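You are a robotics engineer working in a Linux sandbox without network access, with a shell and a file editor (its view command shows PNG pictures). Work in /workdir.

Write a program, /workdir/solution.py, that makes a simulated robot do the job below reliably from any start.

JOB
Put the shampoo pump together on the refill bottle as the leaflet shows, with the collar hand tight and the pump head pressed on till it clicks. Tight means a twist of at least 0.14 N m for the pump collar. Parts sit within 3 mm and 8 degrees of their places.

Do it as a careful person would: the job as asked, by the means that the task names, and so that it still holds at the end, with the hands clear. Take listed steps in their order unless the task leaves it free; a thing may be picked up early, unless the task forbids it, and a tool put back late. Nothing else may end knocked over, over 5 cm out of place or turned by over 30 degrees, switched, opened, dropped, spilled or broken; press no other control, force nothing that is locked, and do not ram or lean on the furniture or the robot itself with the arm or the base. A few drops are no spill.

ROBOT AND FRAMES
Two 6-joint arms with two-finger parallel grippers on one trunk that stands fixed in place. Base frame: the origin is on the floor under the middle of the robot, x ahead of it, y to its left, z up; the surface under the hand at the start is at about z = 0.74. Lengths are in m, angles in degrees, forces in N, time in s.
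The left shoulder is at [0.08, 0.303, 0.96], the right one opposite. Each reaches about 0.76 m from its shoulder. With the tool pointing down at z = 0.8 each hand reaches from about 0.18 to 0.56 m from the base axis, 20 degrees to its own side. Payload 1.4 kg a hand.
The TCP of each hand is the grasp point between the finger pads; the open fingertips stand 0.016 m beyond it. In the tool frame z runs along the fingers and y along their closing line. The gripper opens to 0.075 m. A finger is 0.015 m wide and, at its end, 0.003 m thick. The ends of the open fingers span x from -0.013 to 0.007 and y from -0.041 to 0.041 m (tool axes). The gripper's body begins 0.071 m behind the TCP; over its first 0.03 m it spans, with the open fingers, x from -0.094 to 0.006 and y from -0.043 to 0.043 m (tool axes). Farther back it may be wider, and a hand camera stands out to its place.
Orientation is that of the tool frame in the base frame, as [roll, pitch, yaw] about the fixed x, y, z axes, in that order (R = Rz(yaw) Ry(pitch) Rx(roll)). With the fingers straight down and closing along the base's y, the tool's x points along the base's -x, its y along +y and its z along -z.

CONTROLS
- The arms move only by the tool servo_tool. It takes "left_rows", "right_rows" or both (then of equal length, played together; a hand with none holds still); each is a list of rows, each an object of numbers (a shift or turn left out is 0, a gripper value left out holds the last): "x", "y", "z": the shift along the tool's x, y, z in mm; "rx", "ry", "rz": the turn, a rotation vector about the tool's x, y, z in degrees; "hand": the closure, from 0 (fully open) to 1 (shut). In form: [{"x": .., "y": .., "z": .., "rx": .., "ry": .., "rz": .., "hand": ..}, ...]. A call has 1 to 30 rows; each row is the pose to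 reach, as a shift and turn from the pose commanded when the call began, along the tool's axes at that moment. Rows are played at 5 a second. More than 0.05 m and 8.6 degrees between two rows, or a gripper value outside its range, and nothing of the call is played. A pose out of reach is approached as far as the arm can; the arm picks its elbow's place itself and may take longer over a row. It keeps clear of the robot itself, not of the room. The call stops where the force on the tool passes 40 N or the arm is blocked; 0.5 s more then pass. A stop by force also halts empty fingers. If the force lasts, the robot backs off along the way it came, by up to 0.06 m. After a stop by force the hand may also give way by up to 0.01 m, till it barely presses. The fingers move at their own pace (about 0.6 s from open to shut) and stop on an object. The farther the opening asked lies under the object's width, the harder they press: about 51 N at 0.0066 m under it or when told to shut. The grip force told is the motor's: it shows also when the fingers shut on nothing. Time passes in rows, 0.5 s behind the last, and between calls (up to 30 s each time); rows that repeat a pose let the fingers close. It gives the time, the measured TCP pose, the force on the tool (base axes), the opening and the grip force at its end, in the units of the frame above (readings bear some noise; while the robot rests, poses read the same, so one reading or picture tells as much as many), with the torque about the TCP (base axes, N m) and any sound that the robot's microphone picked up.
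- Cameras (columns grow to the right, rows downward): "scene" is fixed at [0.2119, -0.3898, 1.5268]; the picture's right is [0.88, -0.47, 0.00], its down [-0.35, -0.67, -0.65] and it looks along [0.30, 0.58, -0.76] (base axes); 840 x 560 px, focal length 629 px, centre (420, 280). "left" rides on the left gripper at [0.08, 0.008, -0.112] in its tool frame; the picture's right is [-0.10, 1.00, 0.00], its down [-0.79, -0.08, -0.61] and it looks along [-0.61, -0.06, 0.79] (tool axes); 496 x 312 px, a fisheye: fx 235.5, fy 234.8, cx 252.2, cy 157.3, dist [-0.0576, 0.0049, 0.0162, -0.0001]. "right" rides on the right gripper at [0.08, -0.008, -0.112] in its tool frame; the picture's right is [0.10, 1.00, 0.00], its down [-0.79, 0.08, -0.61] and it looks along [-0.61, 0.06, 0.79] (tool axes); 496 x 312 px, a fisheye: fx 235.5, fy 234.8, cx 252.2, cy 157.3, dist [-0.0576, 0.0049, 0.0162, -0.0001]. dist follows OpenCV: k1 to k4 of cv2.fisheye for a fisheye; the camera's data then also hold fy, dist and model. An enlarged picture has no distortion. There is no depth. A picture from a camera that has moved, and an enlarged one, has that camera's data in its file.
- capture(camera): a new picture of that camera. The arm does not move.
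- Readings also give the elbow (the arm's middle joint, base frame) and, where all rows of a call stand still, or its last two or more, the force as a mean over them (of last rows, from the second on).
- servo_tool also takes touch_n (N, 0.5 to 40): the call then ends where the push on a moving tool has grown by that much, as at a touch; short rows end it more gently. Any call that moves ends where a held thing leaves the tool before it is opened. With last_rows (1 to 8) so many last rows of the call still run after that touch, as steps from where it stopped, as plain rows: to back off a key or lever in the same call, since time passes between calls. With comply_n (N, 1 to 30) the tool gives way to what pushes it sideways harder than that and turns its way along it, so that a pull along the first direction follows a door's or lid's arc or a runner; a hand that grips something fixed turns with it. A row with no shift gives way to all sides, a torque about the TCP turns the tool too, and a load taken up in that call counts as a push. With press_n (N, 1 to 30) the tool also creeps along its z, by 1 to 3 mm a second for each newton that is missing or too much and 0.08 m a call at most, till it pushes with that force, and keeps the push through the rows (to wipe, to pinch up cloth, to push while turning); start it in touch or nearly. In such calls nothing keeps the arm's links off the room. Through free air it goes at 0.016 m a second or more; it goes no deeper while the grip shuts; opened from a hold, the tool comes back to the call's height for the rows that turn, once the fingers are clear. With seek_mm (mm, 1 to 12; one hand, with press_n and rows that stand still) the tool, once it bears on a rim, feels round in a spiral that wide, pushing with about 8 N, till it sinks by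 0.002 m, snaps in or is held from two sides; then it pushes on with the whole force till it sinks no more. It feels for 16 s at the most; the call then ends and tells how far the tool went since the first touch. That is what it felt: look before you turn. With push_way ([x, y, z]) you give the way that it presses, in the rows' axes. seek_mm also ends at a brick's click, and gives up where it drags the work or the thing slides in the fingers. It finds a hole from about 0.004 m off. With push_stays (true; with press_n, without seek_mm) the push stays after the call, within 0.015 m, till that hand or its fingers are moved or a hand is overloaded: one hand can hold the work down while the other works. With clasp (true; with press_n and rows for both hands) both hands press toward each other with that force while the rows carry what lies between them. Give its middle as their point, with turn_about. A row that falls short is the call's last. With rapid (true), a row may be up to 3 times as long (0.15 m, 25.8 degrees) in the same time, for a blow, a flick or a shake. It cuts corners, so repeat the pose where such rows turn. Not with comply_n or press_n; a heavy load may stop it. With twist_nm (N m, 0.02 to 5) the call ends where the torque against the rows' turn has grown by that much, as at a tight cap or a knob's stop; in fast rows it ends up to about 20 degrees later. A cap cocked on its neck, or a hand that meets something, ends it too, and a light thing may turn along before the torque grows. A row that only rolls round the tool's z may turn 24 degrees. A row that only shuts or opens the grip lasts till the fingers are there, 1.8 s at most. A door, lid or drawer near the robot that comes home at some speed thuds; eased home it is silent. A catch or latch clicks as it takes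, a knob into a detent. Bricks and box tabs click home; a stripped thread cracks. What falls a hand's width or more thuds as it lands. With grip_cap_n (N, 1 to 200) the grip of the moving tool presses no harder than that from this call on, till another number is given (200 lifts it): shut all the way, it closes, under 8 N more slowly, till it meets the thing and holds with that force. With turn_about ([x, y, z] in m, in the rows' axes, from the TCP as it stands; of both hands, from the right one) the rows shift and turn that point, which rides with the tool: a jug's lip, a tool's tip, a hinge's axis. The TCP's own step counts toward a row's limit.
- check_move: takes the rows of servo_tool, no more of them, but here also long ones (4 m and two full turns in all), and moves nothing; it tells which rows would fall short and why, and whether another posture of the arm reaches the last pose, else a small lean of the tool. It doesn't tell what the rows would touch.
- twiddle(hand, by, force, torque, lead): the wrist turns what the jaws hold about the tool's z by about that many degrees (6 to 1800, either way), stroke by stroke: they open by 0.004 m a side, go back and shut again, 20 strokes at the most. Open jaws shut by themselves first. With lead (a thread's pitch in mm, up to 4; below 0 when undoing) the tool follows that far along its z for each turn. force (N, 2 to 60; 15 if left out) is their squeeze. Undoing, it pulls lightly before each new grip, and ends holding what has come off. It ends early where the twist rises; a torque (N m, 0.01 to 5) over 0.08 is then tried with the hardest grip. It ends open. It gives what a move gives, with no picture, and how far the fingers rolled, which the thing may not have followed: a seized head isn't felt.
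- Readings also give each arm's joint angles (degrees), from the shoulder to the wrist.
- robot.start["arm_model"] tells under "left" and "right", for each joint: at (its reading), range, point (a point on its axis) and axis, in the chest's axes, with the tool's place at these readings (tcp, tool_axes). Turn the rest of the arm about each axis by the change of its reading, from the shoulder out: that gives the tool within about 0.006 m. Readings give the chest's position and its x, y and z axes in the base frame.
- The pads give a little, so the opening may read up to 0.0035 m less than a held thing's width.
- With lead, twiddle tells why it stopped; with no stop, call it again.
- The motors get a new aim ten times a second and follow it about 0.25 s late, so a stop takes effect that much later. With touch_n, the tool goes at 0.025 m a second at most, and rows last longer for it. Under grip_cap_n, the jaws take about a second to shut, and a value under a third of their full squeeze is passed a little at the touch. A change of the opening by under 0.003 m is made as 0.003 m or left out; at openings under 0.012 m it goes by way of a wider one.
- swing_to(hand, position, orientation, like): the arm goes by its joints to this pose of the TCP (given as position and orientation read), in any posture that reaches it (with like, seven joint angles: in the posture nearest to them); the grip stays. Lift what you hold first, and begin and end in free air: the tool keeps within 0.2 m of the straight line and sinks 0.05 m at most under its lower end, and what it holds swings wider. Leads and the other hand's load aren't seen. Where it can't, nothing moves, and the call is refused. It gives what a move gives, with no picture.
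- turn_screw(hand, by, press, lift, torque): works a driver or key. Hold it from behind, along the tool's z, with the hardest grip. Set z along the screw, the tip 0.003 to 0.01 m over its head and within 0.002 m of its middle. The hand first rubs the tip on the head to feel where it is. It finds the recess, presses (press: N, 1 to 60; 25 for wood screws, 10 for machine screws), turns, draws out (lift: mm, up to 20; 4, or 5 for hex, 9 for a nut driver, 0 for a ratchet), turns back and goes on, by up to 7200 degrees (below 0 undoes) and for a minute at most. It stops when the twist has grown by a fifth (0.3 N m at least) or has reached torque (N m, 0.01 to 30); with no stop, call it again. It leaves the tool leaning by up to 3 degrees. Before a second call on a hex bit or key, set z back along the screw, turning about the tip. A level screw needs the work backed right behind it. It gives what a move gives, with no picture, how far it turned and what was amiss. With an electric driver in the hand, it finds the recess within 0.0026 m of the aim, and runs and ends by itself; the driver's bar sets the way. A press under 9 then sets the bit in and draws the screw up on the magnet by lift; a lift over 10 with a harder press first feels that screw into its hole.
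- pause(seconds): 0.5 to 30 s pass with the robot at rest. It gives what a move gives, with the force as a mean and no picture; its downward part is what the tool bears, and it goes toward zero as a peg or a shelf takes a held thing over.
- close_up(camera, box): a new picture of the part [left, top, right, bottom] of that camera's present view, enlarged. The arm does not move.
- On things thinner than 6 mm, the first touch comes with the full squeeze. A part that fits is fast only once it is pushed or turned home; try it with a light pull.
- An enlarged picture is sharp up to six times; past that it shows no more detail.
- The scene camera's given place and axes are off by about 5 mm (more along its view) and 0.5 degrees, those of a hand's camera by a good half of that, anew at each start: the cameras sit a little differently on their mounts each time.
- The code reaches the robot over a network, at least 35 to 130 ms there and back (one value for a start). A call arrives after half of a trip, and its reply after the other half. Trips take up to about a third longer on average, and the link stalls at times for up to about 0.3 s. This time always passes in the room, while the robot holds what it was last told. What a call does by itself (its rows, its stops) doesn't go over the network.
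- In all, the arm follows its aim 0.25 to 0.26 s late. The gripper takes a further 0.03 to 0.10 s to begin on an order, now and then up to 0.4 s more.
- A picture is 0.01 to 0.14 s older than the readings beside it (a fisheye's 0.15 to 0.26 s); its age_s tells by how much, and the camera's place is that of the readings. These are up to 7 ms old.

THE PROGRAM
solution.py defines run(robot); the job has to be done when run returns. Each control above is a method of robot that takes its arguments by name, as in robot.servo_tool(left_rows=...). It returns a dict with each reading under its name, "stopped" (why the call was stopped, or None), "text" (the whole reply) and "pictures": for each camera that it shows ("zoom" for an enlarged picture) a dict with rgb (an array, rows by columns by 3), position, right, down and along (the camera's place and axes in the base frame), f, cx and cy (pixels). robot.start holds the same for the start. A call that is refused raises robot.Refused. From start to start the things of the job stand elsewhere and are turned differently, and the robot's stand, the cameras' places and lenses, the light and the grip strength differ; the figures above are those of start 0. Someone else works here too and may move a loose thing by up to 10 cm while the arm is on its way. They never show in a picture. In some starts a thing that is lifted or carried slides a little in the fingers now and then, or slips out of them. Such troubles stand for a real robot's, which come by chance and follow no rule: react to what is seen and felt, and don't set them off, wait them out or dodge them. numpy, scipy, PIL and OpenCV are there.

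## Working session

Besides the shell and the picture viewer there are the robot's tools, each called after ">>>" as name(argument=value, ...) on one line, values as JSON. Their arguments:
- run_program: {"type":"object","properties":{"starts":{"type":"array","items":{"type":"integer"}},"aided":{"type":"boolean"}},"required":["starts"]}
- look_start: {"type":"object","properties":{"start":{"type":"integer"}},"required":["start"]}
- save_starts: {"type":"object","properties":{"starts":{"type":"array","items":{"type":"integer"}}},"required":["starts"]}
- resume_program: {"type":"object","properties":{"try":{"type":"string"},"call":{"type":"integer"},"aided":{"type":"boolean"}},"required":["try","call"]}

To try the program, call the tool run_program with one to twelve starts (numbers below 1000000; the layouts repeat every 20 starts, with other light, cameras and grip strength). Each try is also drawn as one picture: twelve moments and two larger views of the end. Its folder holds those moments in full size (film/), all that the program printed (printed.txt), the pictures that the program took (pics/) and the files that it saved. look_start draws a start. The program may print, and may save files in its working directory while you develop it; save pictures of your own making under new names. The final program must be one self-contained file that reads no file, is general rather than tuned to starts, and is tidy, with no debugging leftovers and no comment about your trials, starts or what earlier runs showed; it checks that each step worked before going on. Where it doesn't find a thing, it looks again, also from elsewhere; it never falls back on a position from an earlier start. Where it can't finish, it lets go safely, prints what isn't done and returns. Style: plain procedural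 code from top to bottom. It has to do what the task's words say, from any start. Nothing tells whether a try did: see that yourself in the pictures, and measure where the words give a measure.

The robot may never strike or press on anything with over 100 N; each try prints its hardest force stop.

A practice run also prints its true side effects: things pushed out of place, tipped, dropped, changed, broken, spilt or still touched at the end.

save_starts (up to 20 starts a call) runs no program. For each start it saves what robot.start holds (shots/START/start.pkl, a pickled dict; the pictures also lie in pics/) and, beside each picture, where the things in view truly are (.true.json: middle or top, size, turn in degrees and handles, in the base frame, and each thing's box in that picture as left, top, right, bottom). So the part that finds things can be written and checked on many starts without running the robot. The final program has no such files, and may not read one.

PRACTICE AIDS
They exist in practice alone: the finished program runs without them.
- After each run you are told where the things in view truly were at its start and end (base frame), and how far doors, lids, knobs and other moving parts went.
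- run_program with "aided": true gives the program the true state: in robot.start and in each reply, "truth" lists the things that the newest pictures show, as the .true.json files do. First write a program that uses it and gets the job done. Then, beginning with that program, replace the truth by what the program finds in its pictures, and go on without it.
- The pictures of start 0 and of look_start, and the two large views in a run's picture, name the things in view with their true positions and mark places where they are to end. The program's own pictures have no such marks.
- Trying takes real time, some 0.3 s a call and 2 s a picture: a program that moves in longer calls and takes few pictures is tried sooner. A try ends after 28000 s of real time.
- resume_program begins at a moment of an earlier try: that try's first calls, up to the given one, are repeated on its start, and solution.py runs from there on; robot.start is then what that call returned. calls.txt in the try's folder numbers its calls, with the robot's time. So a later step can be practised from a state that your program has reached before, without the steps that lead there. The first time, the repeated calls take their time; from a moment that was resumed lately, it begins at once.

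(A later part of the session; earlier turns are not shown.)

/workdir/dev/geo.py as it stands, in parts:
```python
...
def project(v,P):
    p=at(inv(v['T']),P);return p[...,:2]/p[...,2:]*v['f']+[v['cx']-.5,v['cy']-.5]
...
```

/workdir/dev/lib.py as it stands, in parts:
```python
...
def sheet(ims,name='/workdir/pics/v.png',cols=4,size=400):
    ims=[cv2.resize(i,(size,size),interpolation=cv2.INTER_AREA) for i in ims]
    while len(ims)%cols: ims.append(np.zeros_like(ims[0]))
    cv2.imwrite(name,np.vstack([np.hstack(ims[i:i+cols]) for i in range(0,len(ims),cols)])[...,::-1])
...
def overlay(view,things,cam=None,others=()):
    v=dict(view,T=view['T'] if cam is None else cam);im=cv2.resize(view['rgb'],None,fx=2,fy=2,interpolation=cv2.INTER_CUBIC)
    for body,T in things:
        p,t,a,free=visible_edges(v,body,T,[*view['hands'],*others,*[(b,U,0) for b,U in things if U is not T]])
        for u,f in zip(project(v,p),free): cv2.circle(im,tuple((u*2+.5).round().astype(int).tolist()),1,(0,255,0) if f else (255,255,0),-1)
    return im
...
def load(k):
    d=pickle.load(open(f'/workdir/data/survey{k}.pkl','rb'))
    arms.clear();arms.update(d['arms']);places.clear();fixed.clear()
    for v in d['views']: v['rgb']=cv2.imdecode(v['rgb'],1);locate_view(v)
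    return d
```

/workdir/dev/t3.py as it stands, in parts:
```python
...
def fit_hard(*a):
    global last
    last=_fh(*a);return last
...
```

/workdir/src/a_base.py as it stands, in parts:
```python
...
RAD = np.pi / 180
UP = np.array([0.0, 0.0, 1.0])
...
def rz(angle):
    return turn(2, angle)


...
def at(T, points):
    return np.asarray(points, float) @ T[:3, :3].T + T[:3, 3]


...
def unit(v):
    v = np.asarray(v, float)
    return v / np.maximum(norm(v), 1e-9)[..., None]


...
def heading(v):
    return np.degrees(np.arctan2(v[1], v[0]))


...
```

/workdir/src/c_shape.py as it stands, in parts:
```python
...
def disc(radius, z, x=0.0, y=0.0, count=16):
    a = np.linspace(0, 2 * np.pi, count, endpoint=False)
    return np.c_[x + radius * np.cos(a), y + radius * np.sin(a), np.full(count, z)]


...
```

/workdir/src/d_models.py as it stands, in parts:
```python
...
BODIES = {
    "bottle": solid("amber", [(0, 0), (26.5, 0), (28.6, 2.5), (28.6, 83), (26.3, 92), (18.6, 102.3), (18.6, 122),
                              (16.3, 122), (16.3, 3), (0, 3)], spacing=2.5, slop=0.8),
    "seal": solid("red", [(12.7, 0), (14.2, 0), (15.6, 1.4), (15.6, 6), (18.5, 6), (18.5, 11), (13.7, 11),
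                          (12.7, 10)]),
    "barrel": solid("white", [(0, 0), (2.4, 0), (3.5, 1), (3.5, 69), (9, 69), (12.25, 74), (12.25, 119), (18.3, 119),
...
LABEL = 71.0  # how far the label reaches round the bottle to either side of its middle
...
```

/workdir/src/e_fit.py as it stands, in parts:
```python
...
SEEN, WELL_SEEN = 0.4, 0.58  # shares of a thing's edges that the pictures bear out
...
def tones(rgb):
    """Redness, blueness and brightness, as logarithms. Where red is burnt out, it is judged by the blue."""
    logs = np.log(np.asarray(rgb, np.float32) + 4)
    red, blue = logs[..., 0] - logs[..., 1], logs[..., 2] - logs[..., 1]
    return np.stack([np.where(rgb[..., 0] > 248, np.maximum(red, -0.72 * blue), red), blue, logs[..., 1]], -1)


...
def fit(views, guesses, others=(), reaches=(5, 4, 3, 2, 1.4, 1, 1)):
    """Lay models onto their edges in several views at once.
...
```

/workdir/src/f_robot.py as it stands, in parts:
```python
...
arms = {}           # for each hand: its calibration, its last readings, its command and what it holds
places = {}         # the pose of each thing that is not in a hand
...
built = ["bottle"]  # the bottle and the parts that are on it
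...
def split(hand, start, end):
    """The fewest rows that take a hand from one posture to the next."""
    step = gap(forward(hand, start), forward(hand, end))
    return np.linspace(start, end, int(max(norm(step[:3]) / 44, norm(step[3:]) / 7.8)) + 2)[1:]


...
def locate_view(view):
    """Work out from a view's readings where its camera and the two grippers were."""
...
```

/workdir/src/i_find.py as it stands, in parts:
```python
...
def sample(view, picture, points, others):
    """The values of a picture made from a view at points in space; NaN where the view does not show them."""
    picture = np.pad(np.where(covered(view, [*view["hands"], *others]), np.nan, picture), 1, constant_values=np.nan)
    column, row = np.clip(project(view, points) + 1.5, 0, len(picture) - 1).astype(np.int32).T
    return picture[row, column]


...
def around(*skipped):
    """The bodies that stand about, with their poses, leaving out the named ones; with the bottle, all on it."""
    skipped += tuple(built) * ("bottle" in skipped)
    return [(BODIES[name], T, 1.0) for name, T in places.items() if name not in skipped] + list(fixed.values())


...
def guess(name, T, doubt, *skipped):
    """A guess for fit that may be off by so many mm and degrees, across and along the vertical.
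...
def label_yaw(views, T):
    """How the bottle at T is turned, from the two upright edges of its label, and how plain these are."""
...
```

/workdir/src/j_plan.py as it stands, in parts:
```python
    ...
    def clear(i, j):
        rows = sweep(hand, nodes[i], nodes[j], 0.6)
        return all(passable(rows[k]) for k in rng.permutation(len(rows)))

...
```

>>> run_program(starts=[68,61,73,86,77,60,76,70,63,75], aided=true)

```text
start 68: the program ran to its end; ended at 192 s after 129 calls; force stops 0; side effects: none; picture: runs/019_start68/film.png
truly, at the start (base frame, m): refill bottle middle [0.516, 0.117, 0.801], turned -96.0 degrees; neck seal middle [0.437, 0.197, 0.746], turned 12.0 degrees; pump barrel middle [0.519, 0.259, 0.759], turned -58.0 degrees; pump spring middle [0.468, 0.276, 0.757], turned -115.0 degrees; piston middle [0.439, -0.15, 0.773], turned -86.0 degrees; pump collar middle [0.572, -0.033, 0.763], turned 179.0 degrees; pump head middle [0.489, -0.193, 0.76], turned -71.0 degrees; valve board middle [0.533, 0.264, 0.78], turned -95.0 degrees; plunger board middle [0.506, -0.109, 0.748], turned -86.0 degrees
truly, at the end (base frame, m): refill bottle middle [0.388, 0.001, 0.801], turned -95.0 degrees; neck seal middle [0.437, 0.197, 0.746], turned 12.0 degrees; pump barrel middle [0.519, 0.259, 0.759], turned -58.0 degrees; valve ball middle [0.5, 0.383, 0.746], turned 112.0 degrees; pump spring middle [0.468, 0.276, 0.757], turned -115.0 degrees; piston middle [0.439, -0.15, 0.773], turned -86.0 degrees; pump collar middle [0.572, -0.033, 0.763], turned 179.0 degrees; pump head middle [0.489, -0.193, 0.76], turned -71.0 degrees; valve board middle [0.533, 0.264, 0.78], turned -95.0 degrees; plunger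 board middle [0.506, -0.109, 0.748], turned -86.0 degrees

start 61: the program ran to its end; ended at 205 s after 130 calls; force stops 0; side effects: none; picture: runs/019_start61/film.png
truly, at the start (base frame, m): refill bottle middle [0.527, -0.008, 0.801], turned -68.0 degrees; neck seal middle [0.577, 0.255, 0.75], turned 115.0 degrees; pump barrel middle [0.447, 0.221, 0.761], turned -29.0 degrees; valve ball middle [0.463, 0.32, 0.746], turned -110.0 degrees; pump spring middle [0.508, 0.236, 0.763], turned -7.0 degrees; piston middle [0.568, -0.323, 0.748], turned -176.0 degrees; pump collar middle [0.568, -0.221, 0.766], turned 81.0 degrees; pump head middle [0.528, -0.148, 0.76], turned -36.0 degrees; plunger board middle [0.525, -0.202, 0.748], turned -94.0 degrees
truly, at the end (base frame, m): refill bottle middle [0.375, 0.001, 0.801], turned -68.0 degrees; neck seal middle [0.577, 0.255, 0.75], turned 115.0 degrees; pump barrel middle [0.447, 0.221, 0.761], turned -29.0 degrees; valve ball middle [0.463, 0.32, 0.746], turned -110.0 degrees; pump spring middle [0.508, 0.236, 0.763], turned -7.0 degrees; piston middle [0.568, -0.323, 0.748], turned -176.0 degrees; pump collar middle [0.568, -0.221, 0.766], turned 81.0 degrees; pump head middle [0.528, -0.148, 0.76], turned -36.0 degrees; plunger board middle [0.525, -0.202, 0.748], turned -94.0 degrees; valve board middle [0.513, 0.159, 0.78], turned -85.0 degrees

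start 73: the program ran to its end; ended at 205 s after 130 calls; force stops 0; side effects: none; picture: runs/019_start73/film.png
truly, at the start (base frame, m): refill bottle middle [0.516, 0.012, 0.801], turned -75.0 degrees; neck seal middle [0.562, 0.268, 0.745], turned -91.0 degrees; pump barrel middle [0.541, 0.055, 0.751], turned 99.0 degrees; valve ball middle [0.5, 0.173, 0.754], turned 147.0 degrees; pump spring middle [0.465, 0.141, 0.763], turned -58.0 degrees; piston middle [0.465, -0.294, 0.773], turned -48.0 degrees; pump collar middle [0.596, -0.194, 0.763], turned -72.0 degrees; pump head middle [0.477, -0.182, 0.76], turned -51.0 degrees; plunger board middle [0.505, -0.236, 0.748], turned -96.0 degrees; valve board middle [0.514, 0.157, 0.78], turned -96.0 degrees
truly, at the end (base frame, m): refill bottle middle [0.389, 0.006, 0.801], turned -74.0 degrees; neck seal middle [0.562, 0.268, 0.745], turned -91.0 degrees; pump barrel middle [0.541, 0.055, 0.751], turned 99.0 degrees; valve ball middle [0.5, 0.173, 0.754], turned 147.0 degrees; pump spring middle [0.465, 0.141, 0.763], turned -58.0 degrees; piston middle [0.465, -0.294, 0.773], turned -48.0 degrees; pump collar middle [0.596, -0.194, 0.763], turned -72.0 degrees; pump head middle [0.477, -0.182, 0.76], turned -51.0 degrees; plunger board middle [0.505, -0.236, 0.748], turned -96.0 degrees; valve board middle [0.514, 0.157, 0.78], turned -96.0 degrees

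start 86: the program ran to its end; ended at 198 s after 128 calls; force stops 0; side effects: none; picture: runs/019_start86/film.png
truly, at the start (base frame, m): refill bottle middle [0.5, 0.042, 0.801], turned -106.0 degrees; neck seal middle [0.556, 0.18, 0.753], turned 109.0 degrees; pump barrel middle [0.566, 0.26, 0.759], turned -58.0 degrees; valve ball middle [0.46, 0.387, 0.746], turned -179.0 degrees; pump spring middle [0.567, 0.311, 0.763], turned -113.0 degrees; piston middle [0.567, -0.247, 0.765], turned 162.0 degrees; pump collar middle [0.427, -0.122, 0.763], turned -6.0 degrees; pump head middle [0.582, -0.082, 0.76], turned -14.0 degrees; plunger board middle [0.515, -0.155, 0.748], turned -90.0 degrees
truly, at the end (base frame, m): refill bottle middle [0.389, 0.007, 0.801], turned -105.0 degrees; neck seal middle [0.556, 0.18, 0.753], turned 109.0 degrees; pump barrel middle [0.566, 0.26, 0.759], turned -58.0 degrees; valve ball middle [0.46, 0.387, 0.746], turned -179.0 degrees; pump spring middle [0.567, 0.311, 0.763], turned -113.0 degrees; piston middle [0.567, -0.247, 0.765], turned 162.0 degrees; pump collar middle [0.427, -0.122, 0.763], turned -6.0 degrees; pump head middle [0.582, -0.082, 0.76], turned -14.0 degrees; plunger board middle [0.515, -0.155, 0.748], turned -90.0 degrees; valve board middle [0.552, 0.233, 0.78], turned -83.0 degrees

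start 77: the program ran to its end; ended at 197 s after 127 calls; force stops 0; side effects: none; picture: runs/019_start77/film.png
truly, at the start (base frame, m): refill bottle middle [0.54, 0.058, 0.801], turned -108.0 degrees; neck seal middle [0.495, 0.142, 0.753], turned 51.0 degrees; pump barrel middle [0.558, 0.312, 0.758], turned 29.0 degrees; valve ball middle [0.391, 0.333, 0.746], turned 123.0 degrees; pump spring middle [0.431, 0.181, 0.755], turned 92.0 degrees; piston middle [0.46, -0.233, 0.773], turned 72.0 degrees; pump collar middle [0.57, -0.079, 0.766], turned -125.0 degrees; pump head middle [0.509, -0.111, 0.76], turned 95.0 degrees; valve board middle [0.523, 0.222, 0.78], turned -86.0 degrees; plunger board middle [0.515, -0.155, 0.748], turned -90.0 degrees
truly, at the end (base frame, m): refill bottle middle [0.388, 0.001, 0.801], turned -108.0 degrees; neck seal middle [0.495, 0.142, 0.753], turned 51.0 degrees; pump barrel middle [0.558, 0.312, 0.758], turned 29.0 degrees; valve ball middle [0.391, 0.333, 0.746], turned 123.0 degrees; pump spring middle [0.431, 0.181, 0.755], turned 92.0 degrees; piston middle [0.46, -0.233, 0.773], turned 72.0 degrees; pump collar middle [0.57, -0.079, 0.766], turned -125.0 degrees; pump head middle [0.509, -0.111, 0.76], turned 95.0 degrees; valve board middle [0.523, 0.222, 0.78], turned -86.0 degrees; plunger board middle [0.515, -0.155, 0.748], turned -90.0 degrees

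start 60: the program ran to its end; ended at 253 s after 162 calls; force stops 0; side effects: none; picture: runs/019_start60/film.png
truly, at the start (base frame, m): refill bottle middle [0.518, 0.146, 0.801], turned -103.0 degrees; neck seal middle [0.496, 0.26, 0.753], turned 87.0 degrees; pump barrel middle [0.58, 0.337, 0.759], turned -163.0 degrees; valve ball middle [0.468, 0.438, 0.746], turned -165.0 degrees; pump spring middle [0.511, 0.335, 0.763], turned 21.0 degrees; piston middle [0.471, -0.007, 0.773], turned -134.0 degrees; pump collar middle [0.505, -0.138, 0.766], turned 87.0 degrees; pump head middle [0.441, -0.161, 0.752], turned -112.0 degrees; valve board middle [0.515, 0.32, 0.78], turned -90.0 degrees
truly, at the end (base frame, m): refill bottle middle [0.379, -0.01, 0.801], turned -106.0 degrees; neck seal middle [0.496, 0.26, 0.753], turned 87.0 degrees; pump barrel middle [0.58, 0.337, 0.759], turned -163.0 degrees; valve ball middle [0.468, 0.438, 0.746], turned -165.0 degrees; pump spring middle [0.511, 0.335, 0.763], turned 21.0 degrees; piston middle [0.471, -0.007, 0.773], turned -134.0 degrees; pump collar middle [0.505, -0.138, 0.766], turned 87.0 degrees; pump head middle [0.441, -0.161, 0.752], turned -112.0 degrees; valve board middle [0.515, 0.32, 0.78], turned -90.0 degrees; plunger board middle [0.523, -0.073, 0.748], turned -103.0 degrees

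start 76: the program ran to its end; ended at 195 s after 128 calls; force stops 0; side effects: none; picture: runs/019_start76/film.png
truly, at the start (base frame, m): refill bottle middle [0.533, 0.034, 0.801], turned -83.0 degrees; neck seal middle [0.426, 0.203, 0.745], turned -90.0 degrees; pump barrel middle [0.564, 0.291, 0.759], turned -38.0 degrees; valve ball middle [0.495, 0.334, 0.746], turned 122.0 degrees; pump spring middle [0.494, 0.139, 0.763], turned -104.0 degrees; piston middle [0.451, -0.23, 0.773], turned 40.0 degrees; pump collar middle [0.548, -0.249, 0.763], turned -14.0 degrees; pump head middle [0.479, -0.098, 0.76], turned -102.0 degrees; valve board middle [0.528, 0.207, 0.78], turned -86.0 degrees; plunger board middle [0.515, -0.155, 0.748], turned -90.0 degrees
truly, at the end (base frame, m): refill bottle middle [0.4, 0.006, 0.801], turned -83.0 degrees; neck seal middle [0.426, 0.203, 0.745], turned -90.0 degrees; pump barrel middle [0.564, 0.291, 0.759], turned -38.0 degrees; valve ball middle [0.495, 0.334, 0.746], turned 122.0 degrees; pump spring middle [0.494, 0.139, 0.763], turned -104.0 degrees; piston middle [0.451, -0.23, 0.773], turned 40.0 degrees; pump collar middle [0.548, -0.249, 0.763], turned -14.0 degrees; pump head middle [0.479, -0.098, 0.76], turned -102.0 degrees; valve board middle [0.528, 0.207, 0.78], turned -86.0 degrees; plunger board middle [0.515, -0.155, 0.748], turned -90.0 degrees

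start 70: the program ran to its end; ended at 271 s after 162 calls; force stops 0; side effects: none; picture: runs/019_start70/film.png
truly, at the start (base frame, m): refill bottle middle [0.506, 0.051, 0.801], turned -58.0 degrees; neck seal middle [0.581, 0.336, 0.753], turned 35.0 degrees; pump barrel middle [0.511, 0.236, 0.763], turned -120.0 degrees; valve ball middle [0.369, 0.294, 0.746], turned -178.0 degrees; pump spring middle [0.509, 0.333, 0.763], turned 11.0 degrees; piston middle [0.558, -0.118, 0.773], turned 128.0 degrees; pump collar middle [0.539, -0.191, 0.764], turned 74.0 degrees; pump head middle [0.437, -0.062, 0.76], turned -134.0 degrees
truly, at the end (base frame, m): refill bottle middle [0.391, 0.012, 0.801], turned -57.0 degrees; neck seal middle [0.581, 0.336, 0.753], turned 35.0 degrees; pump barrel middle [0.511, 0.236, 0.763], turned -120.0 degrees; valve ball middle [0.369, 0.294, 0.746], turned -178.0 degrees; pump spring middle [0.509, 0.333, 0.763], turned 11.0 degrees; piston middle [0.558, -0.118, 0.773], turned 128.0 degrees; pump collar middle [0.539, -0.191, 0.764], turned 74.0 degrees; pump head middle [0.437, -0.062, 0.76], turned -134.0 degrees; valve board middle [0.515, 0.27, 0.78], turned -90.0 degrees; plunger board middle [0.51, -0.099, 0.748], turned -96.0 degrees

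start 63: the program ran to its end; ended at 205 s after 128 calls; force stops 0; side effects: none; picture: runs/019_start63/film.png
truly, at the start (base frame, m): refill bottle middle [0.508, 0.17, 0.801], turned -77.0 degrees; neck seal middle [0.443, 0.34, 0.753], turned -94.0 degrees; pump barrel middle [0.59, 0.421, 0.755], turned 64.0 degrees; valve ball middle [0.482, 0.495, 0.746], turned 47.0 degrees; pump spring middle [0.542, 0.472, 0.749], turned -1.0 degrees; piston middle [0.57, -0.026, 0.773], turned 110.0 degrees; pump collar middle [0.491, -0.059, 0.766], turned -10.0 degrees; pump head middle [0.459, 0.044, 0.76], turned -26.0 degrees; valve board middle [0.515, 0.37, 0.78], turned -90.0 degrees; plunger board middle [0.515, -0.005, 0.748], turned -90.0 degrees
truly, at the end (base frame, m): refill bottle middle [0.373, 0.008, 0.801], turned -74.0 degrees; neck seal middle [0.443, 0.34, 0.753], turned -94.0 degrees; pump barrel middle [0.59, 0.421, 0.755], turned 64.0 degrees; valve ball middle [0.482, 0.495, 0.746], turned 47.0 degrees; pump spring middle [0.542, 0.472, 0.749], turned -1.0 degrees; piston middle [0.57, -0.026, 0.773], turned 110.0 degrees; pump collar middle [0.491, -0.059, 0.766], turned -10.0 degrees; pump head middle [0.459, 0.044, 0.76], turned -26.0 degrees; valve board middle [0.515, 0.37, 0.78], turned -90.0 degrees; plunger board middle [0.515, -0.005, 0.748], turned -90.0 degrees

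start 75: the program ran to its end; ended at 181 s after 127 calls; force stops 0; side effects: none; picture: runs/019_start75/film.png
truly, at the start (base frame, m): refill bottle middle [0.52, 0.043, 0.801], turned -50.0 degrees; neck seal middle [0.496, 0.143, 0.753], turned -165.0 degrees; pump barrel middle [0.461, 0.208, 0.76], turned -135.0 degrees; valve ball middle [0.418, 0.351, 0.746], turned -56.0 degrees; pump spring middle [0.53, 0.317, 0.755], turned -157.0 degrees; piston middle [0.449, -0.187, 0.773], turned -19.0 degrees; pump collar middle [0.481, -0.104, 0.766], turned 122.0 degrees; pump head middle [0.461, -0.26, 0.751], turned -70.0 degrees; plunger board middle [0.515, -0.155, 0.748], turned -90.0 degrees; valve board middle [0.515, 0.22, 0.78], turned -90.0 degrees
truly, at the end (base frame, m): refill bottle middle [0.392, 0.003, 0.801], turned -51.0 degrees; neck seal middle [0.496, 0.143, 0.753], turned -165.0 degrees; pump barrel middle [0.461, 0.208, 0.76], turned -135.0 degrees; valve ball middle [0.418, 0.351, 0.746], turned -56.0 degrees; pump spring middle [0.53, 0.317, 0.755], turned -157.0 degrees; piston middle [0.449, -0.187, 0.773], turned -19.0 degrees; pump collar middle [0.481, -0.104, 0.766], turned 122.0 degrees; pump head middle [0.461, -0.26, 0.751], turned -70.0 degrees; valve board middle [0.515, 0.22, 0.78], turned -90.0 degrees; plunger board middle [0.515, -0.155, 0.748], turned -90.0 degrees
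```

```bash
cd /workdir; for d in runs/019_*; do echo "$d $(grep -E 'label |PROBLEM' $d/log.txt | cut -d' ' -f3-6 | tr '\n' '|') $(grep 'TRUTH bottle' $d/log.txt | tail -1 | grep -o 'yaw [-0-9.]*')"; done
cat > dev/lb.py <<'E'
exec(open('/workdir/dev/lib.py').read())
def loadl(f):
    d=pickle.load(open(f,'rb'));arms.clear();arms.update(d['arms']);places.clear();places.update(d['places']);built[:]=d['built']
    for v in d['views']: v['rgb']=cv2.imdecode(v['rgb'],1);locate_view(v)
    d['yaw']=d['truth']['refill bottle']['yaw']+heading(d['gauge'][:3,0])
    return d
if __name__=='__main__':
    ims=[]
    for s in sys.argv[1:]:
        for f in sorted(glob.glob(f'/workdir/runs/019_start{s}/label_*.pkl')):
            d=loadl(f);T=places['bottle'];views=d['views']
            _,sup,cams=fit(views,{"bottle": guess("bottle", T, (0.01, 0.01, 0.01, 0.01))}, around("bottle"))
            print(s,sup,d['yaw'],label_yaw(views,T))
            for v in views:
                im=overlay(v,[(BODIES['bottle'],T)],cams[v['stand']]);w=dict(v,T=cams[v['stand']])
                for e in (-71,71):
                    a=(d['yaw']-90+e)*RAD;o=np.array([np.cos(a),np.sin(a),0])
                    if unit(w['T'][:3,3]-T[:3,3]-45*UP)@o>0.2:
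                        for h in (15,20,70,75): cv2.circle(im,tuple((project(w,T[:3,3]+28.7*o+h*UP)*2).astype(int).tolist()),4,(255,0,255),-1)
                ims.append(im)
    sheet(ims,cols=6,size=330)
E
python3 dev/lb.py 68 61
```

```text
runs/019_start60 PROBLEM the bottle could|label 255.00 1.7254328 90.21|label 256.00 1.763845 -105.00| yaw -106.00
runs/019_start61 label 289.00 0.753459 125.55|label 289.00 0.76789135 -71.00| yaw -68.00
runs/019_start63 label 285.00 1.4742389 76.63|label 286.00 1.4697343 -75.00| yaw -74.00
runs/019_start68 label 264.00 1.8838472 83.11|label 265.00 1.7071967 -96.00| yaw -95.00
runs/019_start70 PROBLEM the bottle could|label 301.00 1.4534767 114.31|label 301.00 1.6311054 -59.00| yaw -57.00
runs/019_start73 label 282.00 1.3566806 154.30|label 281.00 1.2553835 -78.00| yaw -74.00
runs/019_start75 label 309.00 2.1034892 98.25|label 308.00 2.0634737 -51.00| yaw -51.00
runs/019_start76 label 275.00 0.72123307 88.90|label 268.00 0.7180524 -85.00| yaw -83.00
runs/019_start77 label 253.00 1.8912926 143.15|label 253.00 1.8107497 -107.00| yaw -108.00
runs/019_start86 label 253.00 1.7777426 31.84|label 254.00 1.3883944 -107.00| yaw -105.00
68 {'bottle': np.float64(0.7611409007255323)} -94.8212724013146 (np.float64(264.0), np.float32(1.8810806))
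68 {'bottle': np.float64(0.7257679014109681)} -94.8212724013146 (np.float64(265.0), np.float32(1.7214634))
61 {'bottle': np.float64(0.44523537591758217)} -68.74227249993295 (np.float64(289.0), np.float32(0.7733669))
61 {'bottle': np.float64(0.4493618475252775)} -68.74227249993295 (np.float64(289.0), np.float32(0.76662934))
```

View /workdir/pics/v.png

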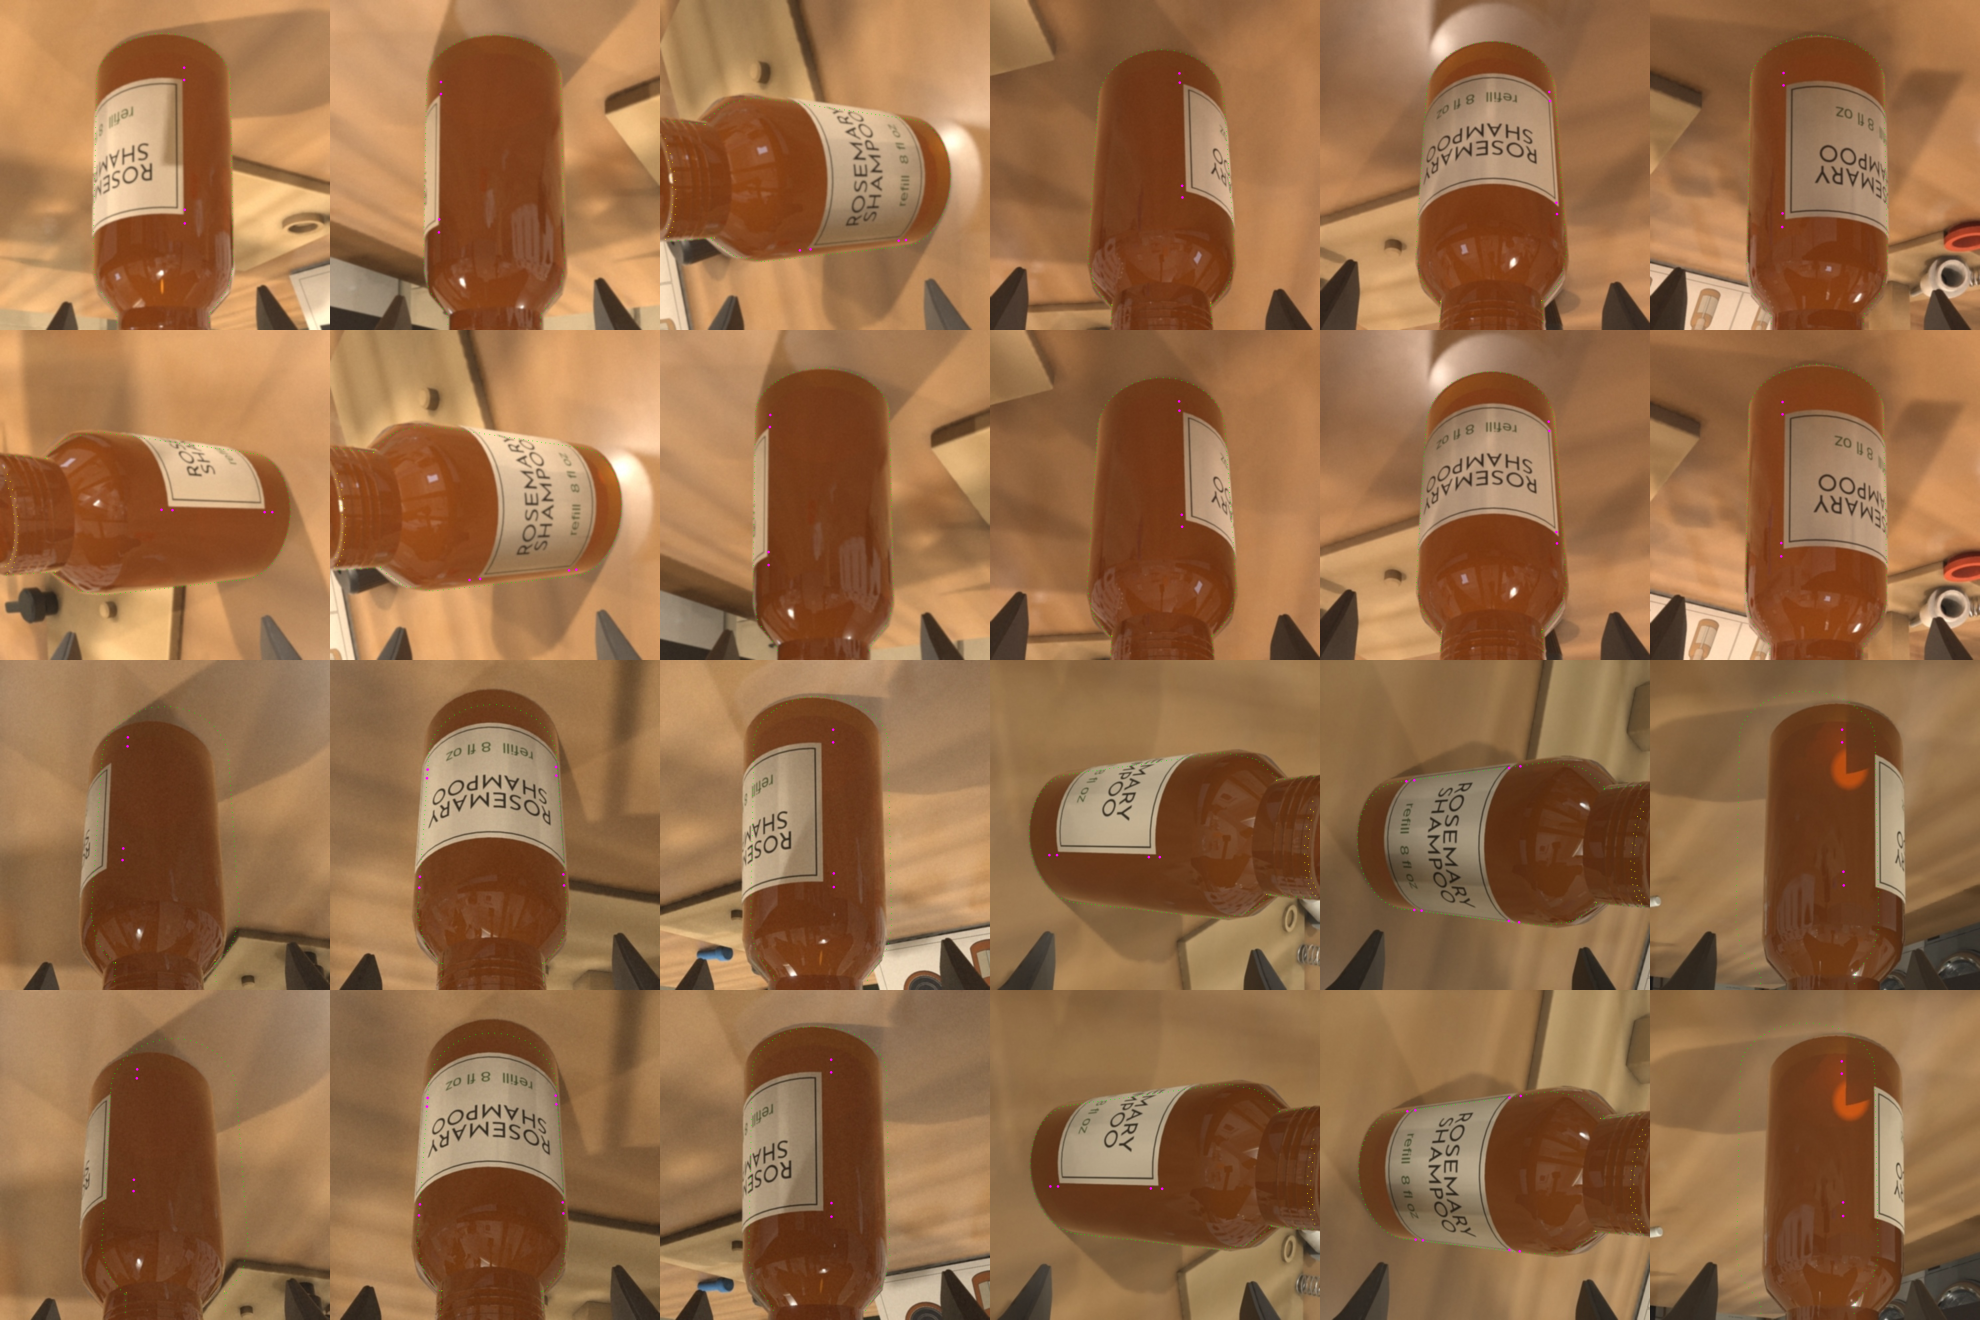

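```bash
cd /workdir; for s in 60 70; do grep -A22 "CHECKPOINT survey" runs/019_start$s/log.txt | cut -c1-260; done
cat > dev/lb2.py <<'E'
exec(open('/workdir/dev/lb.py').read().split("if __name__")[0])
def label_yaw2(views, T0, doubt=(4,3,0.3,0.01)):
    out, heights = disc(1, 0, count=360), np.arange(26, 66, 2.0)
    steps, seen, info = 0, 0, []
    for view in views:
        view=dict(view,doubt=view['doubt']/5)
        poses, support, _ = fit_hard([view], {"bottle": guess("bottle", T0, doubt)}, around("bottle"), ["bottle"])
        T=poses['bottle']
        points = at(T @ rz(-heading(T[:3, 0])), 28.7 * out + heights[:, None, None] * UP)
        blue = sample(view, tones(view["rgb"])[..., 1:].sum(-1), points.reshape(-1, 3), []).reshape(len(heights), -1)
        facing=(unit(view["T"][:3, 3] - points[10]) * out).sum(1)
        blue[:, facing < 0.25] = np.nan
        step = sum(np.roll(blue, -k, 1) - np.roll(blue, k, 1) for k in (1, 2, 3, 4)) / 4
        w=(np.isfinite(step).mean(0) > 0.5)*facing**2*(support['bottle']>SEEN)
        m=np.median(np.nan_to_num(step), 0)
        steps += m*w; seen += w
        e=[]
        for sg in (1,-1):
            k=(sg*m).argmax()
            if sg*m[k]>.5: e.append('%d(%.1f,%.1f)'%(round((k+sg*71+90-YAW+180)%360-180),sg*m[k],facing[k]))
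        info.append('%s %.2f %s %s'%(view['hand'][0],support['bottle'],(T-T0)[:3,3].round(),' '.join(e)))
    steps /= np.maximum(seen, 0.2)
    score = np.roll(steps, int(LABEL)) - np.roll(steps, -int(LABEL))
    return score.argmax() + 90.0, score.max(), info
for f in sorted(glob.glob(f'/workdir/runs/019_start*/label_*.pkl')):
    d=loadl(f);T=places['bottle'];YAW=d['yaw'];t=time.time()
    a=label_yaw(d['views'],T);b=label_yaw2(d['views'],T)
    print(f[-22:-4],'old %.1f %.2f new %.1f %.2f'%((a[0]-YAW+180)%360-180,a[1],(b[0]-YAW+180)%360-180,b[1]),'%.1fs'%(time.time()-t));print('     ',' | '.join(b[2]))
E
python3 dev/lb2.py
```

```text
82 54s CHECKPOINT survey
87 96s refit bottle 0.74 [-0.58 -1.76  0.03  0.    0.   -0.  ]
89 98s refit bottle 0.71 [ 0.01  0.17  0.06 -0.    0.   -0.  ]
90 100s at grasp [ 0.46 -1.44  3.44  0.18 -0.21 -0.4 ]
91 102s gripped 37.00 30.90
91 102s carry 10 0
92 106s    SAID servo_tool stopped in row 14 (left hand): the held thing left the tool; the commanded pose is now the measured one
93 106s PROBLEM the bottle could not be carried
104 125s   candidate bottle <[532.  153.4 737. ] z[0. 0. 1.] y-77> 0.14 <[532.8 150.2 736.8] z[-0.  0.  1.] y-77> 0.13
104 125s found bottle <[532.8 150.2 736.8] z[-0.  0.  1.] y-77> 0.13
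111 139s   candidate bottle <[487.7 117.7 737. ] z[0. 0. 1.] y-3> 0.17 <[488.3 118.1 739.6] z[0. 0. 1.] y-3> 0.77
111 139s found bottle <[488.3 118.1 739.6] z[0. 0. 1.] y-3> 0.77
117 149s   candidate bottle <[491.8 120.3 737. ] z[0. 0. 1.] y97> 0.17 <[488.4 119.2 740.2] z[0. 0. 1.] y97> 0.81
117 149s found bottle <[488.4 119.2 740.2] z[0. 0. 1.] y97> 0.81
117 149s    TRUTH bottle [488. 106. 801.] tilt 0 yaw -106.00 z [  0. 122.] age 0 err [-0.35 -0.71  0.18] tilt 0.00 
121 160s refit bottle 0.77 [-1.71 -1.07 -0.07  0.    0.   -0.  ]
123 162s refit bottle 0.72 [ 0.43 -0.3   0.34 -0.    0.    0.  ]
124 164s at grasp [-0.7  -0.71 -0.5   0.1   0.01 -0.16]
125 166s gripped 36.70 30.70
125 166s carry 10 0
130 177s refit bottle 0.77 [ 1.1   1.05  0.14 -0.    0.   -0.  ]
143 207s label 255.00 1.7254328 90.21
143 207s    TRUTH bottle [379. -10. 801.] tilt 0 yaw -106.00 z [  0. 122.] age 0 err [-0.19 -1.05  0.14] tilt 0.00 
82 52s CHECKPOINT survey
87 94s refit bottle 0.79 [ 0.57 -2.64  0.58  0.    0.    0.  ]
89 96s refit bottle 0.76 [-1.22  0.95  0.01 -0.    0.    0.  ]
90 98s at grasp [-1.61 -0.03 -1.81  0.02  0.24  0.12]
91 100s gripped 37.40 29.80
91 100s carry 10 -20
92 104s    SAID servo_tool stopped in row 17 (left hand): the held thing left the tool; the commanded pose is now the measured one
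93 105s PROBLEM the bottle could not be carried
104 122s   candidate bottle <[496.1  32.1 737. ] z[0. 0. 1.] y-159> 0.11 <[494.6  33.3 735. ] z[0. 0. 1.] y-159> 0.23
104 122s found bottle <[494.6  33.3 735. ] z[0. 0. 1.] y-159> 0.23
111 136s   candidate bottle <[445.4  40.6 737. ] z[0. 0. 1.] y126> 0.20 <[444.5  39.1 741.4] z[0. 0. 1.] y126> 0.73
111 136s found bottle <[444.5  39.1 741.4] z[0. 0. 1.] y126> 0.73
117 146s   candidate bottle <[444.7  38.9 737. ] z[0. 0. 1.] y95> 0.21 <[445.1  37.4 741.1] z[0. 0. 1.] y95> 0.80
117 146s found bottle <[445.1  37.4 741.1] z[0. 0. 1.] y95> 0.80
117 146s    TRUTH bottle [453.  50. 801.] tilt 0 yaw -57.00 z [  0. 122.] age 0 err [-0.41 -2.8   1.06] tilt 0.00 
121 159s refit bottle 0.89 [-0.35  2.4  -0.07 -0.    0.   -0.  ]
123 160s refit bottle 0.89 [-0.28  0.45 -0.13  0.    0.   -0.  ]
124 162s at grasp [ 0.12 -0.52 -0.27 -0.12  0.15  0.15]
125 164s gripped 37.40 29.60
125 164s carry 10 0
130 176s refit bottle 0.94 [ 1.68 -0.45 -0.16  0.    0.    0.  ]
144 219s label 301.00 1.4534767 114.31
144 219s    TRUTH bottle [391.  12. 801.] tilt 0 yaw -57.00 z [  0. 122.] age 0 err [ 0.01 -2.28 -0.16] tilt 0.00 
_start60/label_143 old -0.5 1.71 new 0.5 1.94 0.6s
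      l 0.73 [1. 1. 1.] 1(1.2,0.6) | l 0.76 [-1. -2.  1.] 2(1.3,0.7) | l 0.78 [ 0. -3.  1.] 2(1.3,0.9) | r 0.81 [-2.  3.  1.] -1(1.3,0.6) | r 0.74 [-0.  3. -1.]  | r 0.80 [ 1.  4. -0.] 0(1.0,0.8)
_start60/label_158 old 0.5 1.83 new 0.5 2.02 0.5s
      l 0.78 [-1. -1. -1.] 1(1.2,0.7) | l 0.74 [ 1. -4.  1.]  | l 0.74 [-1. -1.  1.] 2(1.3,0.7) | r 0.83 [-2.  3.  1.] -1(1.3,0.6) | r 0.74 [ 0.  4. -0.]  | r 0.81 [ 2.  3. -0.] 0(1.0,0.8)
_start61/label_111 old -2.3 0.77 new -0.3 2.05 0.7s
      l 0.85 [-5. -6.  2.] 3(1.1,0.5) | l 0.73 [-4. -4. -1.]  | l 0.79 [-2. -5.  1.] 2(1.1,0.9) | r 0.82 [-4.  1.  2.] 0(1.5,0.7) | r 0.64 [-1.  1.  1.]  | r 0.82 [-9. -1.  2.] 0(1.4,0.7)
_start61/label_126 old -2.3 0.77 new 0.7 2.08 0.7s
      l 0.85 [-5. -6.  1.] 3(1.1,0.5) | l 0.73 [-4. -4. -0.]  | l 0.78 [-2. -5.  1.] 2(1.2,0.9) | r 0.83 [-4.  1.  3.] 0(1.5,0.7) | r 0.67 [-1.  1.  0.]  | r 0.78 [-9. -1.  3.] 0(1.4,0.7)
_start63/label_110 old -0.5 1.62 new 0.5 2.02 0.6s
      l 0.79 [ 1. -3. -0.] 0(1.1,0.9) | l 0.82 [-1.  1. -0.] 2(1.0,0.5) | l 0.94 [ 0. -3.  0.]  | r 0.74 [-4.  3.  1.] -1(1.4,0.7) | r 0.78 [-0.  3. -0.] 0(1.2,0.5) | r 0.80 [ 1.  4. -0.] 2(1.0,0.5)
_start63/label_124 old 0.5 1.43 new 0.5 1.57 0.6s
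      l 0.78 [ 1. -1.  0.] 2(1.3,0.6) | l 0.82 [-1.  1. -1.] 2(1.0,0.5) | l 0.79 [-1. -3. -1.] -1(1.0,0.5) | r 0.77 [-4.  3.  1.] -1(1.4,0.7) | r 0.80 [-0.  3. -0.] -1(1.2,0.5) | r 0.82 [1. 4. 0.] 2(1.0,0.5)
_start68/label_110 old -1.2 1.88 new -1.2 1.84 0.6s
      l 0.79 [-0. -1.  0.] 1(1.0,0.8) | l 0.77 [-1. -1.  0.] 0(1.2,0.6) | l 0.75 [-0. -3. -0.]  | r 0.82 [-3.  2.  0.] -1(1.3,0.7) | r 0.73 [ 1.  2. -1.]  | r 0.74 [ 1.  2. -0.] -1(1.1,0.8)
_start68/label_125 old -0.2 1.72 new -0.2 2.00 0.6s
      l 0.69 [-2. -2. -1.] 2(1.4,0.7) | l 0.79 [-1. -3. -0.]  | l 0.78 [-3. -2.  1.] 0(1.3,0.6) | r 0.80 [-2.  2. -0.] -1(1.3,0.7) | r 0.75 [ 1.  2. -1.]  | r 0.75 [ 1.  2. -0.] -1(1.1,0.8)
_start70/label_144 old -0.3 1.44 new 0.7 1.91 0.7s
      l 0.82 [-0. -1.  1.] 3(1.5,0.6) | l 0.75 [-2.  2.  0.]  | l 0.82 [ 1. -0.  1.] 1(1.2,0.6) | r 0.79 [-1.  4.  2.] 0(1.3,0.8) | r 0.80 [1. 2. 0.] 1(1.2,0.5) | r 0.81 [-1. -0.  2.] -1(1.0,0.5)
_start70/label_158 old -0.3 1.62 new 0.7 2.07 0.6s
      l 0.82 [-0. -1.  0.] 3(1.5,0.6) | l 0.72 [-2.  2.  0.]  | l 0.81 [-0. -1.  1.] 1(1.2,0.6) | r 0.82 [-1.  4.  2.] 0(1.4,0.8) | r 0.79 [1. 1. 0.] 0(1.1,0.5) | r 0.82 [-1.  0.  2.] -1(1.1,0.5)
_start73/label_111 old -3.5 1.34 new 0.5 2.40 0.6s
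      l 0.83 [-2. -2. -1.] 0(1.4,0.8) | l 0.94 [-4. -2.  0.] -90(0.6,0.8) | l 0.76 [-5.  0. -1.] 1(1.1,0.5) | r 0.82 [-4.  2.  2.] -2(1.5,0.7) | r 0.81 [-3. -0.  0.] 0(1.4,0.8) | r 0.65 [1. 1. 0.] 
_start73/label_126 old -4.5 1.10 new 0.5 2.17 0.6s
      l 0.85 [-3. -2.  2.] 0(1.3,0.5) | l 0.76 [-2. -4. -1.] 0(0.9,0.5) | l 0.76 [-5.  1. -1.] 1(1.1,0.5) | r 0.84 [-4.  2.  2.] -2(1.6,0.7) | r 0.82 [-3. -1.  0.] 0(1.4,0.8) | r 0.66 [1. 1. 0.] 
_start75/label_109 old 0.0 2.13 new 0.0 2.22 0.6s
      l 0.81 [-4. -1. -1.] 1(1.3,0.5) | l 0.85 [-0.  0. -0.] 3(1.2,0.5) | l 0.92 [-4. -2.  2.]  | r 0.75 [-4.  2.  2.] -1(1.5,0.6) | r 0.80 [-1.  3.  0.] 2(1.2,0.7) | r 0.73 [0. 3. 1.] 
_start75/label_123 old -1.0 2.13 new 0.0 2.33 0.6s
      l 0.87 [-2. -3.  0.] 3(1.0,0.3) | l 0.76 [-3. -1. -2.] -1(1.0,0.3) | l 0.78 [-0. -1.  1.] 1(1.4,0.9) | r 0.78 [-4.  2.  1.] -1(1.5,0.6) | r 0.80 [-1.  3.  1.] 2(1.2,0.7) | r 0.73 [-0.  3.  1.] 
_start76/label_109 old 0.7 0.68 new 0.7 1.97 0.6s
      l 0.81 [ 2.  1. -0.] 2(1.3,0.8) | l 0.85 [ 2.  2. -0.] 0(0.6,0.4) | l 0.78 [-0.  2. -1.] 1(1.3,0.7) | r 0.82 [-2.  6.  1.] -1(1.2,0.7) | r 0.79 [-0.  8.  2.] 0(1.1,0.4) | r 0.82 [2. 6. 1.] 0(1.1,0.7)
_start76/label_124 old -0.3 0.64 new 0.7 1.89 0.5s
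      l 0.82 [1. 0. 0.] 3(1.2,0.6) | l 0.84 [ 0. -1.  1.] 0(0.6,0.4) | l 0.80 [ 2.  4. -0.] 2(1.3,0.7) | r 0.79 [-3.  6. -0.] 0(1.2,0.7) | r 0.77 [ 1.  7. -0.] 0(1.0,0.4) | r 0.79 [2. 7. 1.] 1(1.1,0.6)
_start77/label_109 old 0.5 1.86 new 0.5 1.93 0.6s
      l 0.81 [ 3. -1. -1.] 2(1.3,0.9) | l 0.78 [-0.  3. -1.] -1(0.9,0.8) | l 0.75 [ 1. -1. -1.]  | r 0.78 [-0.  6. -1.] 1(0.8,0.3) | r 0.73 [-0.  4.  1.] 0(1.2,0.8) | r 0.81 [-3.  3.  1.] 
_start77/label_123 old 0.5 1.81 new 0.5 1.90 0.6s
      l 0.81 [ 1.  1. -1.] 1(1.2,0.7) | l 0.78 [-0.  3. -1.] -1(0.9,0.8) | l 0.77 [2. 1. 0.]  | r 0.79 [1. 6. 0.] 1(0.7,0.3) | r 0.80 [0. 4. 2.] 0(1.1,0.8) | r 0.83 [-3.  3.  1.] 
_start86/label_109 old -0.9 1.71 new 0.1 1.64 0.6s
      l 0.84 [3. 1. 0.] 1(1.1,0.9) | l 0.82 [1. 2. 2.]  | l 0.83 [1. 5. 1.] 1(1.0,0.6) | r 0.81 [0. 8. 0.] 1(0.8,0.3) | r 0.85 [-0.  3.  2.] -2(1.1,0.8) | r 0.88 [-2.  5.  2.] 
_start86/label_124 old 0.1 1.37 new 0.1 1.22 0.5s
      l 0.86 [0. 3. 1.] 1(1.0,0.7) | l 0.83 [-1.  1.  2.]  | l 0.82 [-0. -0.  1.] 3(1.0,0.7) | r 0.80 [0. 8. 1.] 2(0.8,0.3) | r 0.83 [-0.  3.  3.] -2(1.2,0.7) | r 0.86 [-2.  5.  3.] 
```

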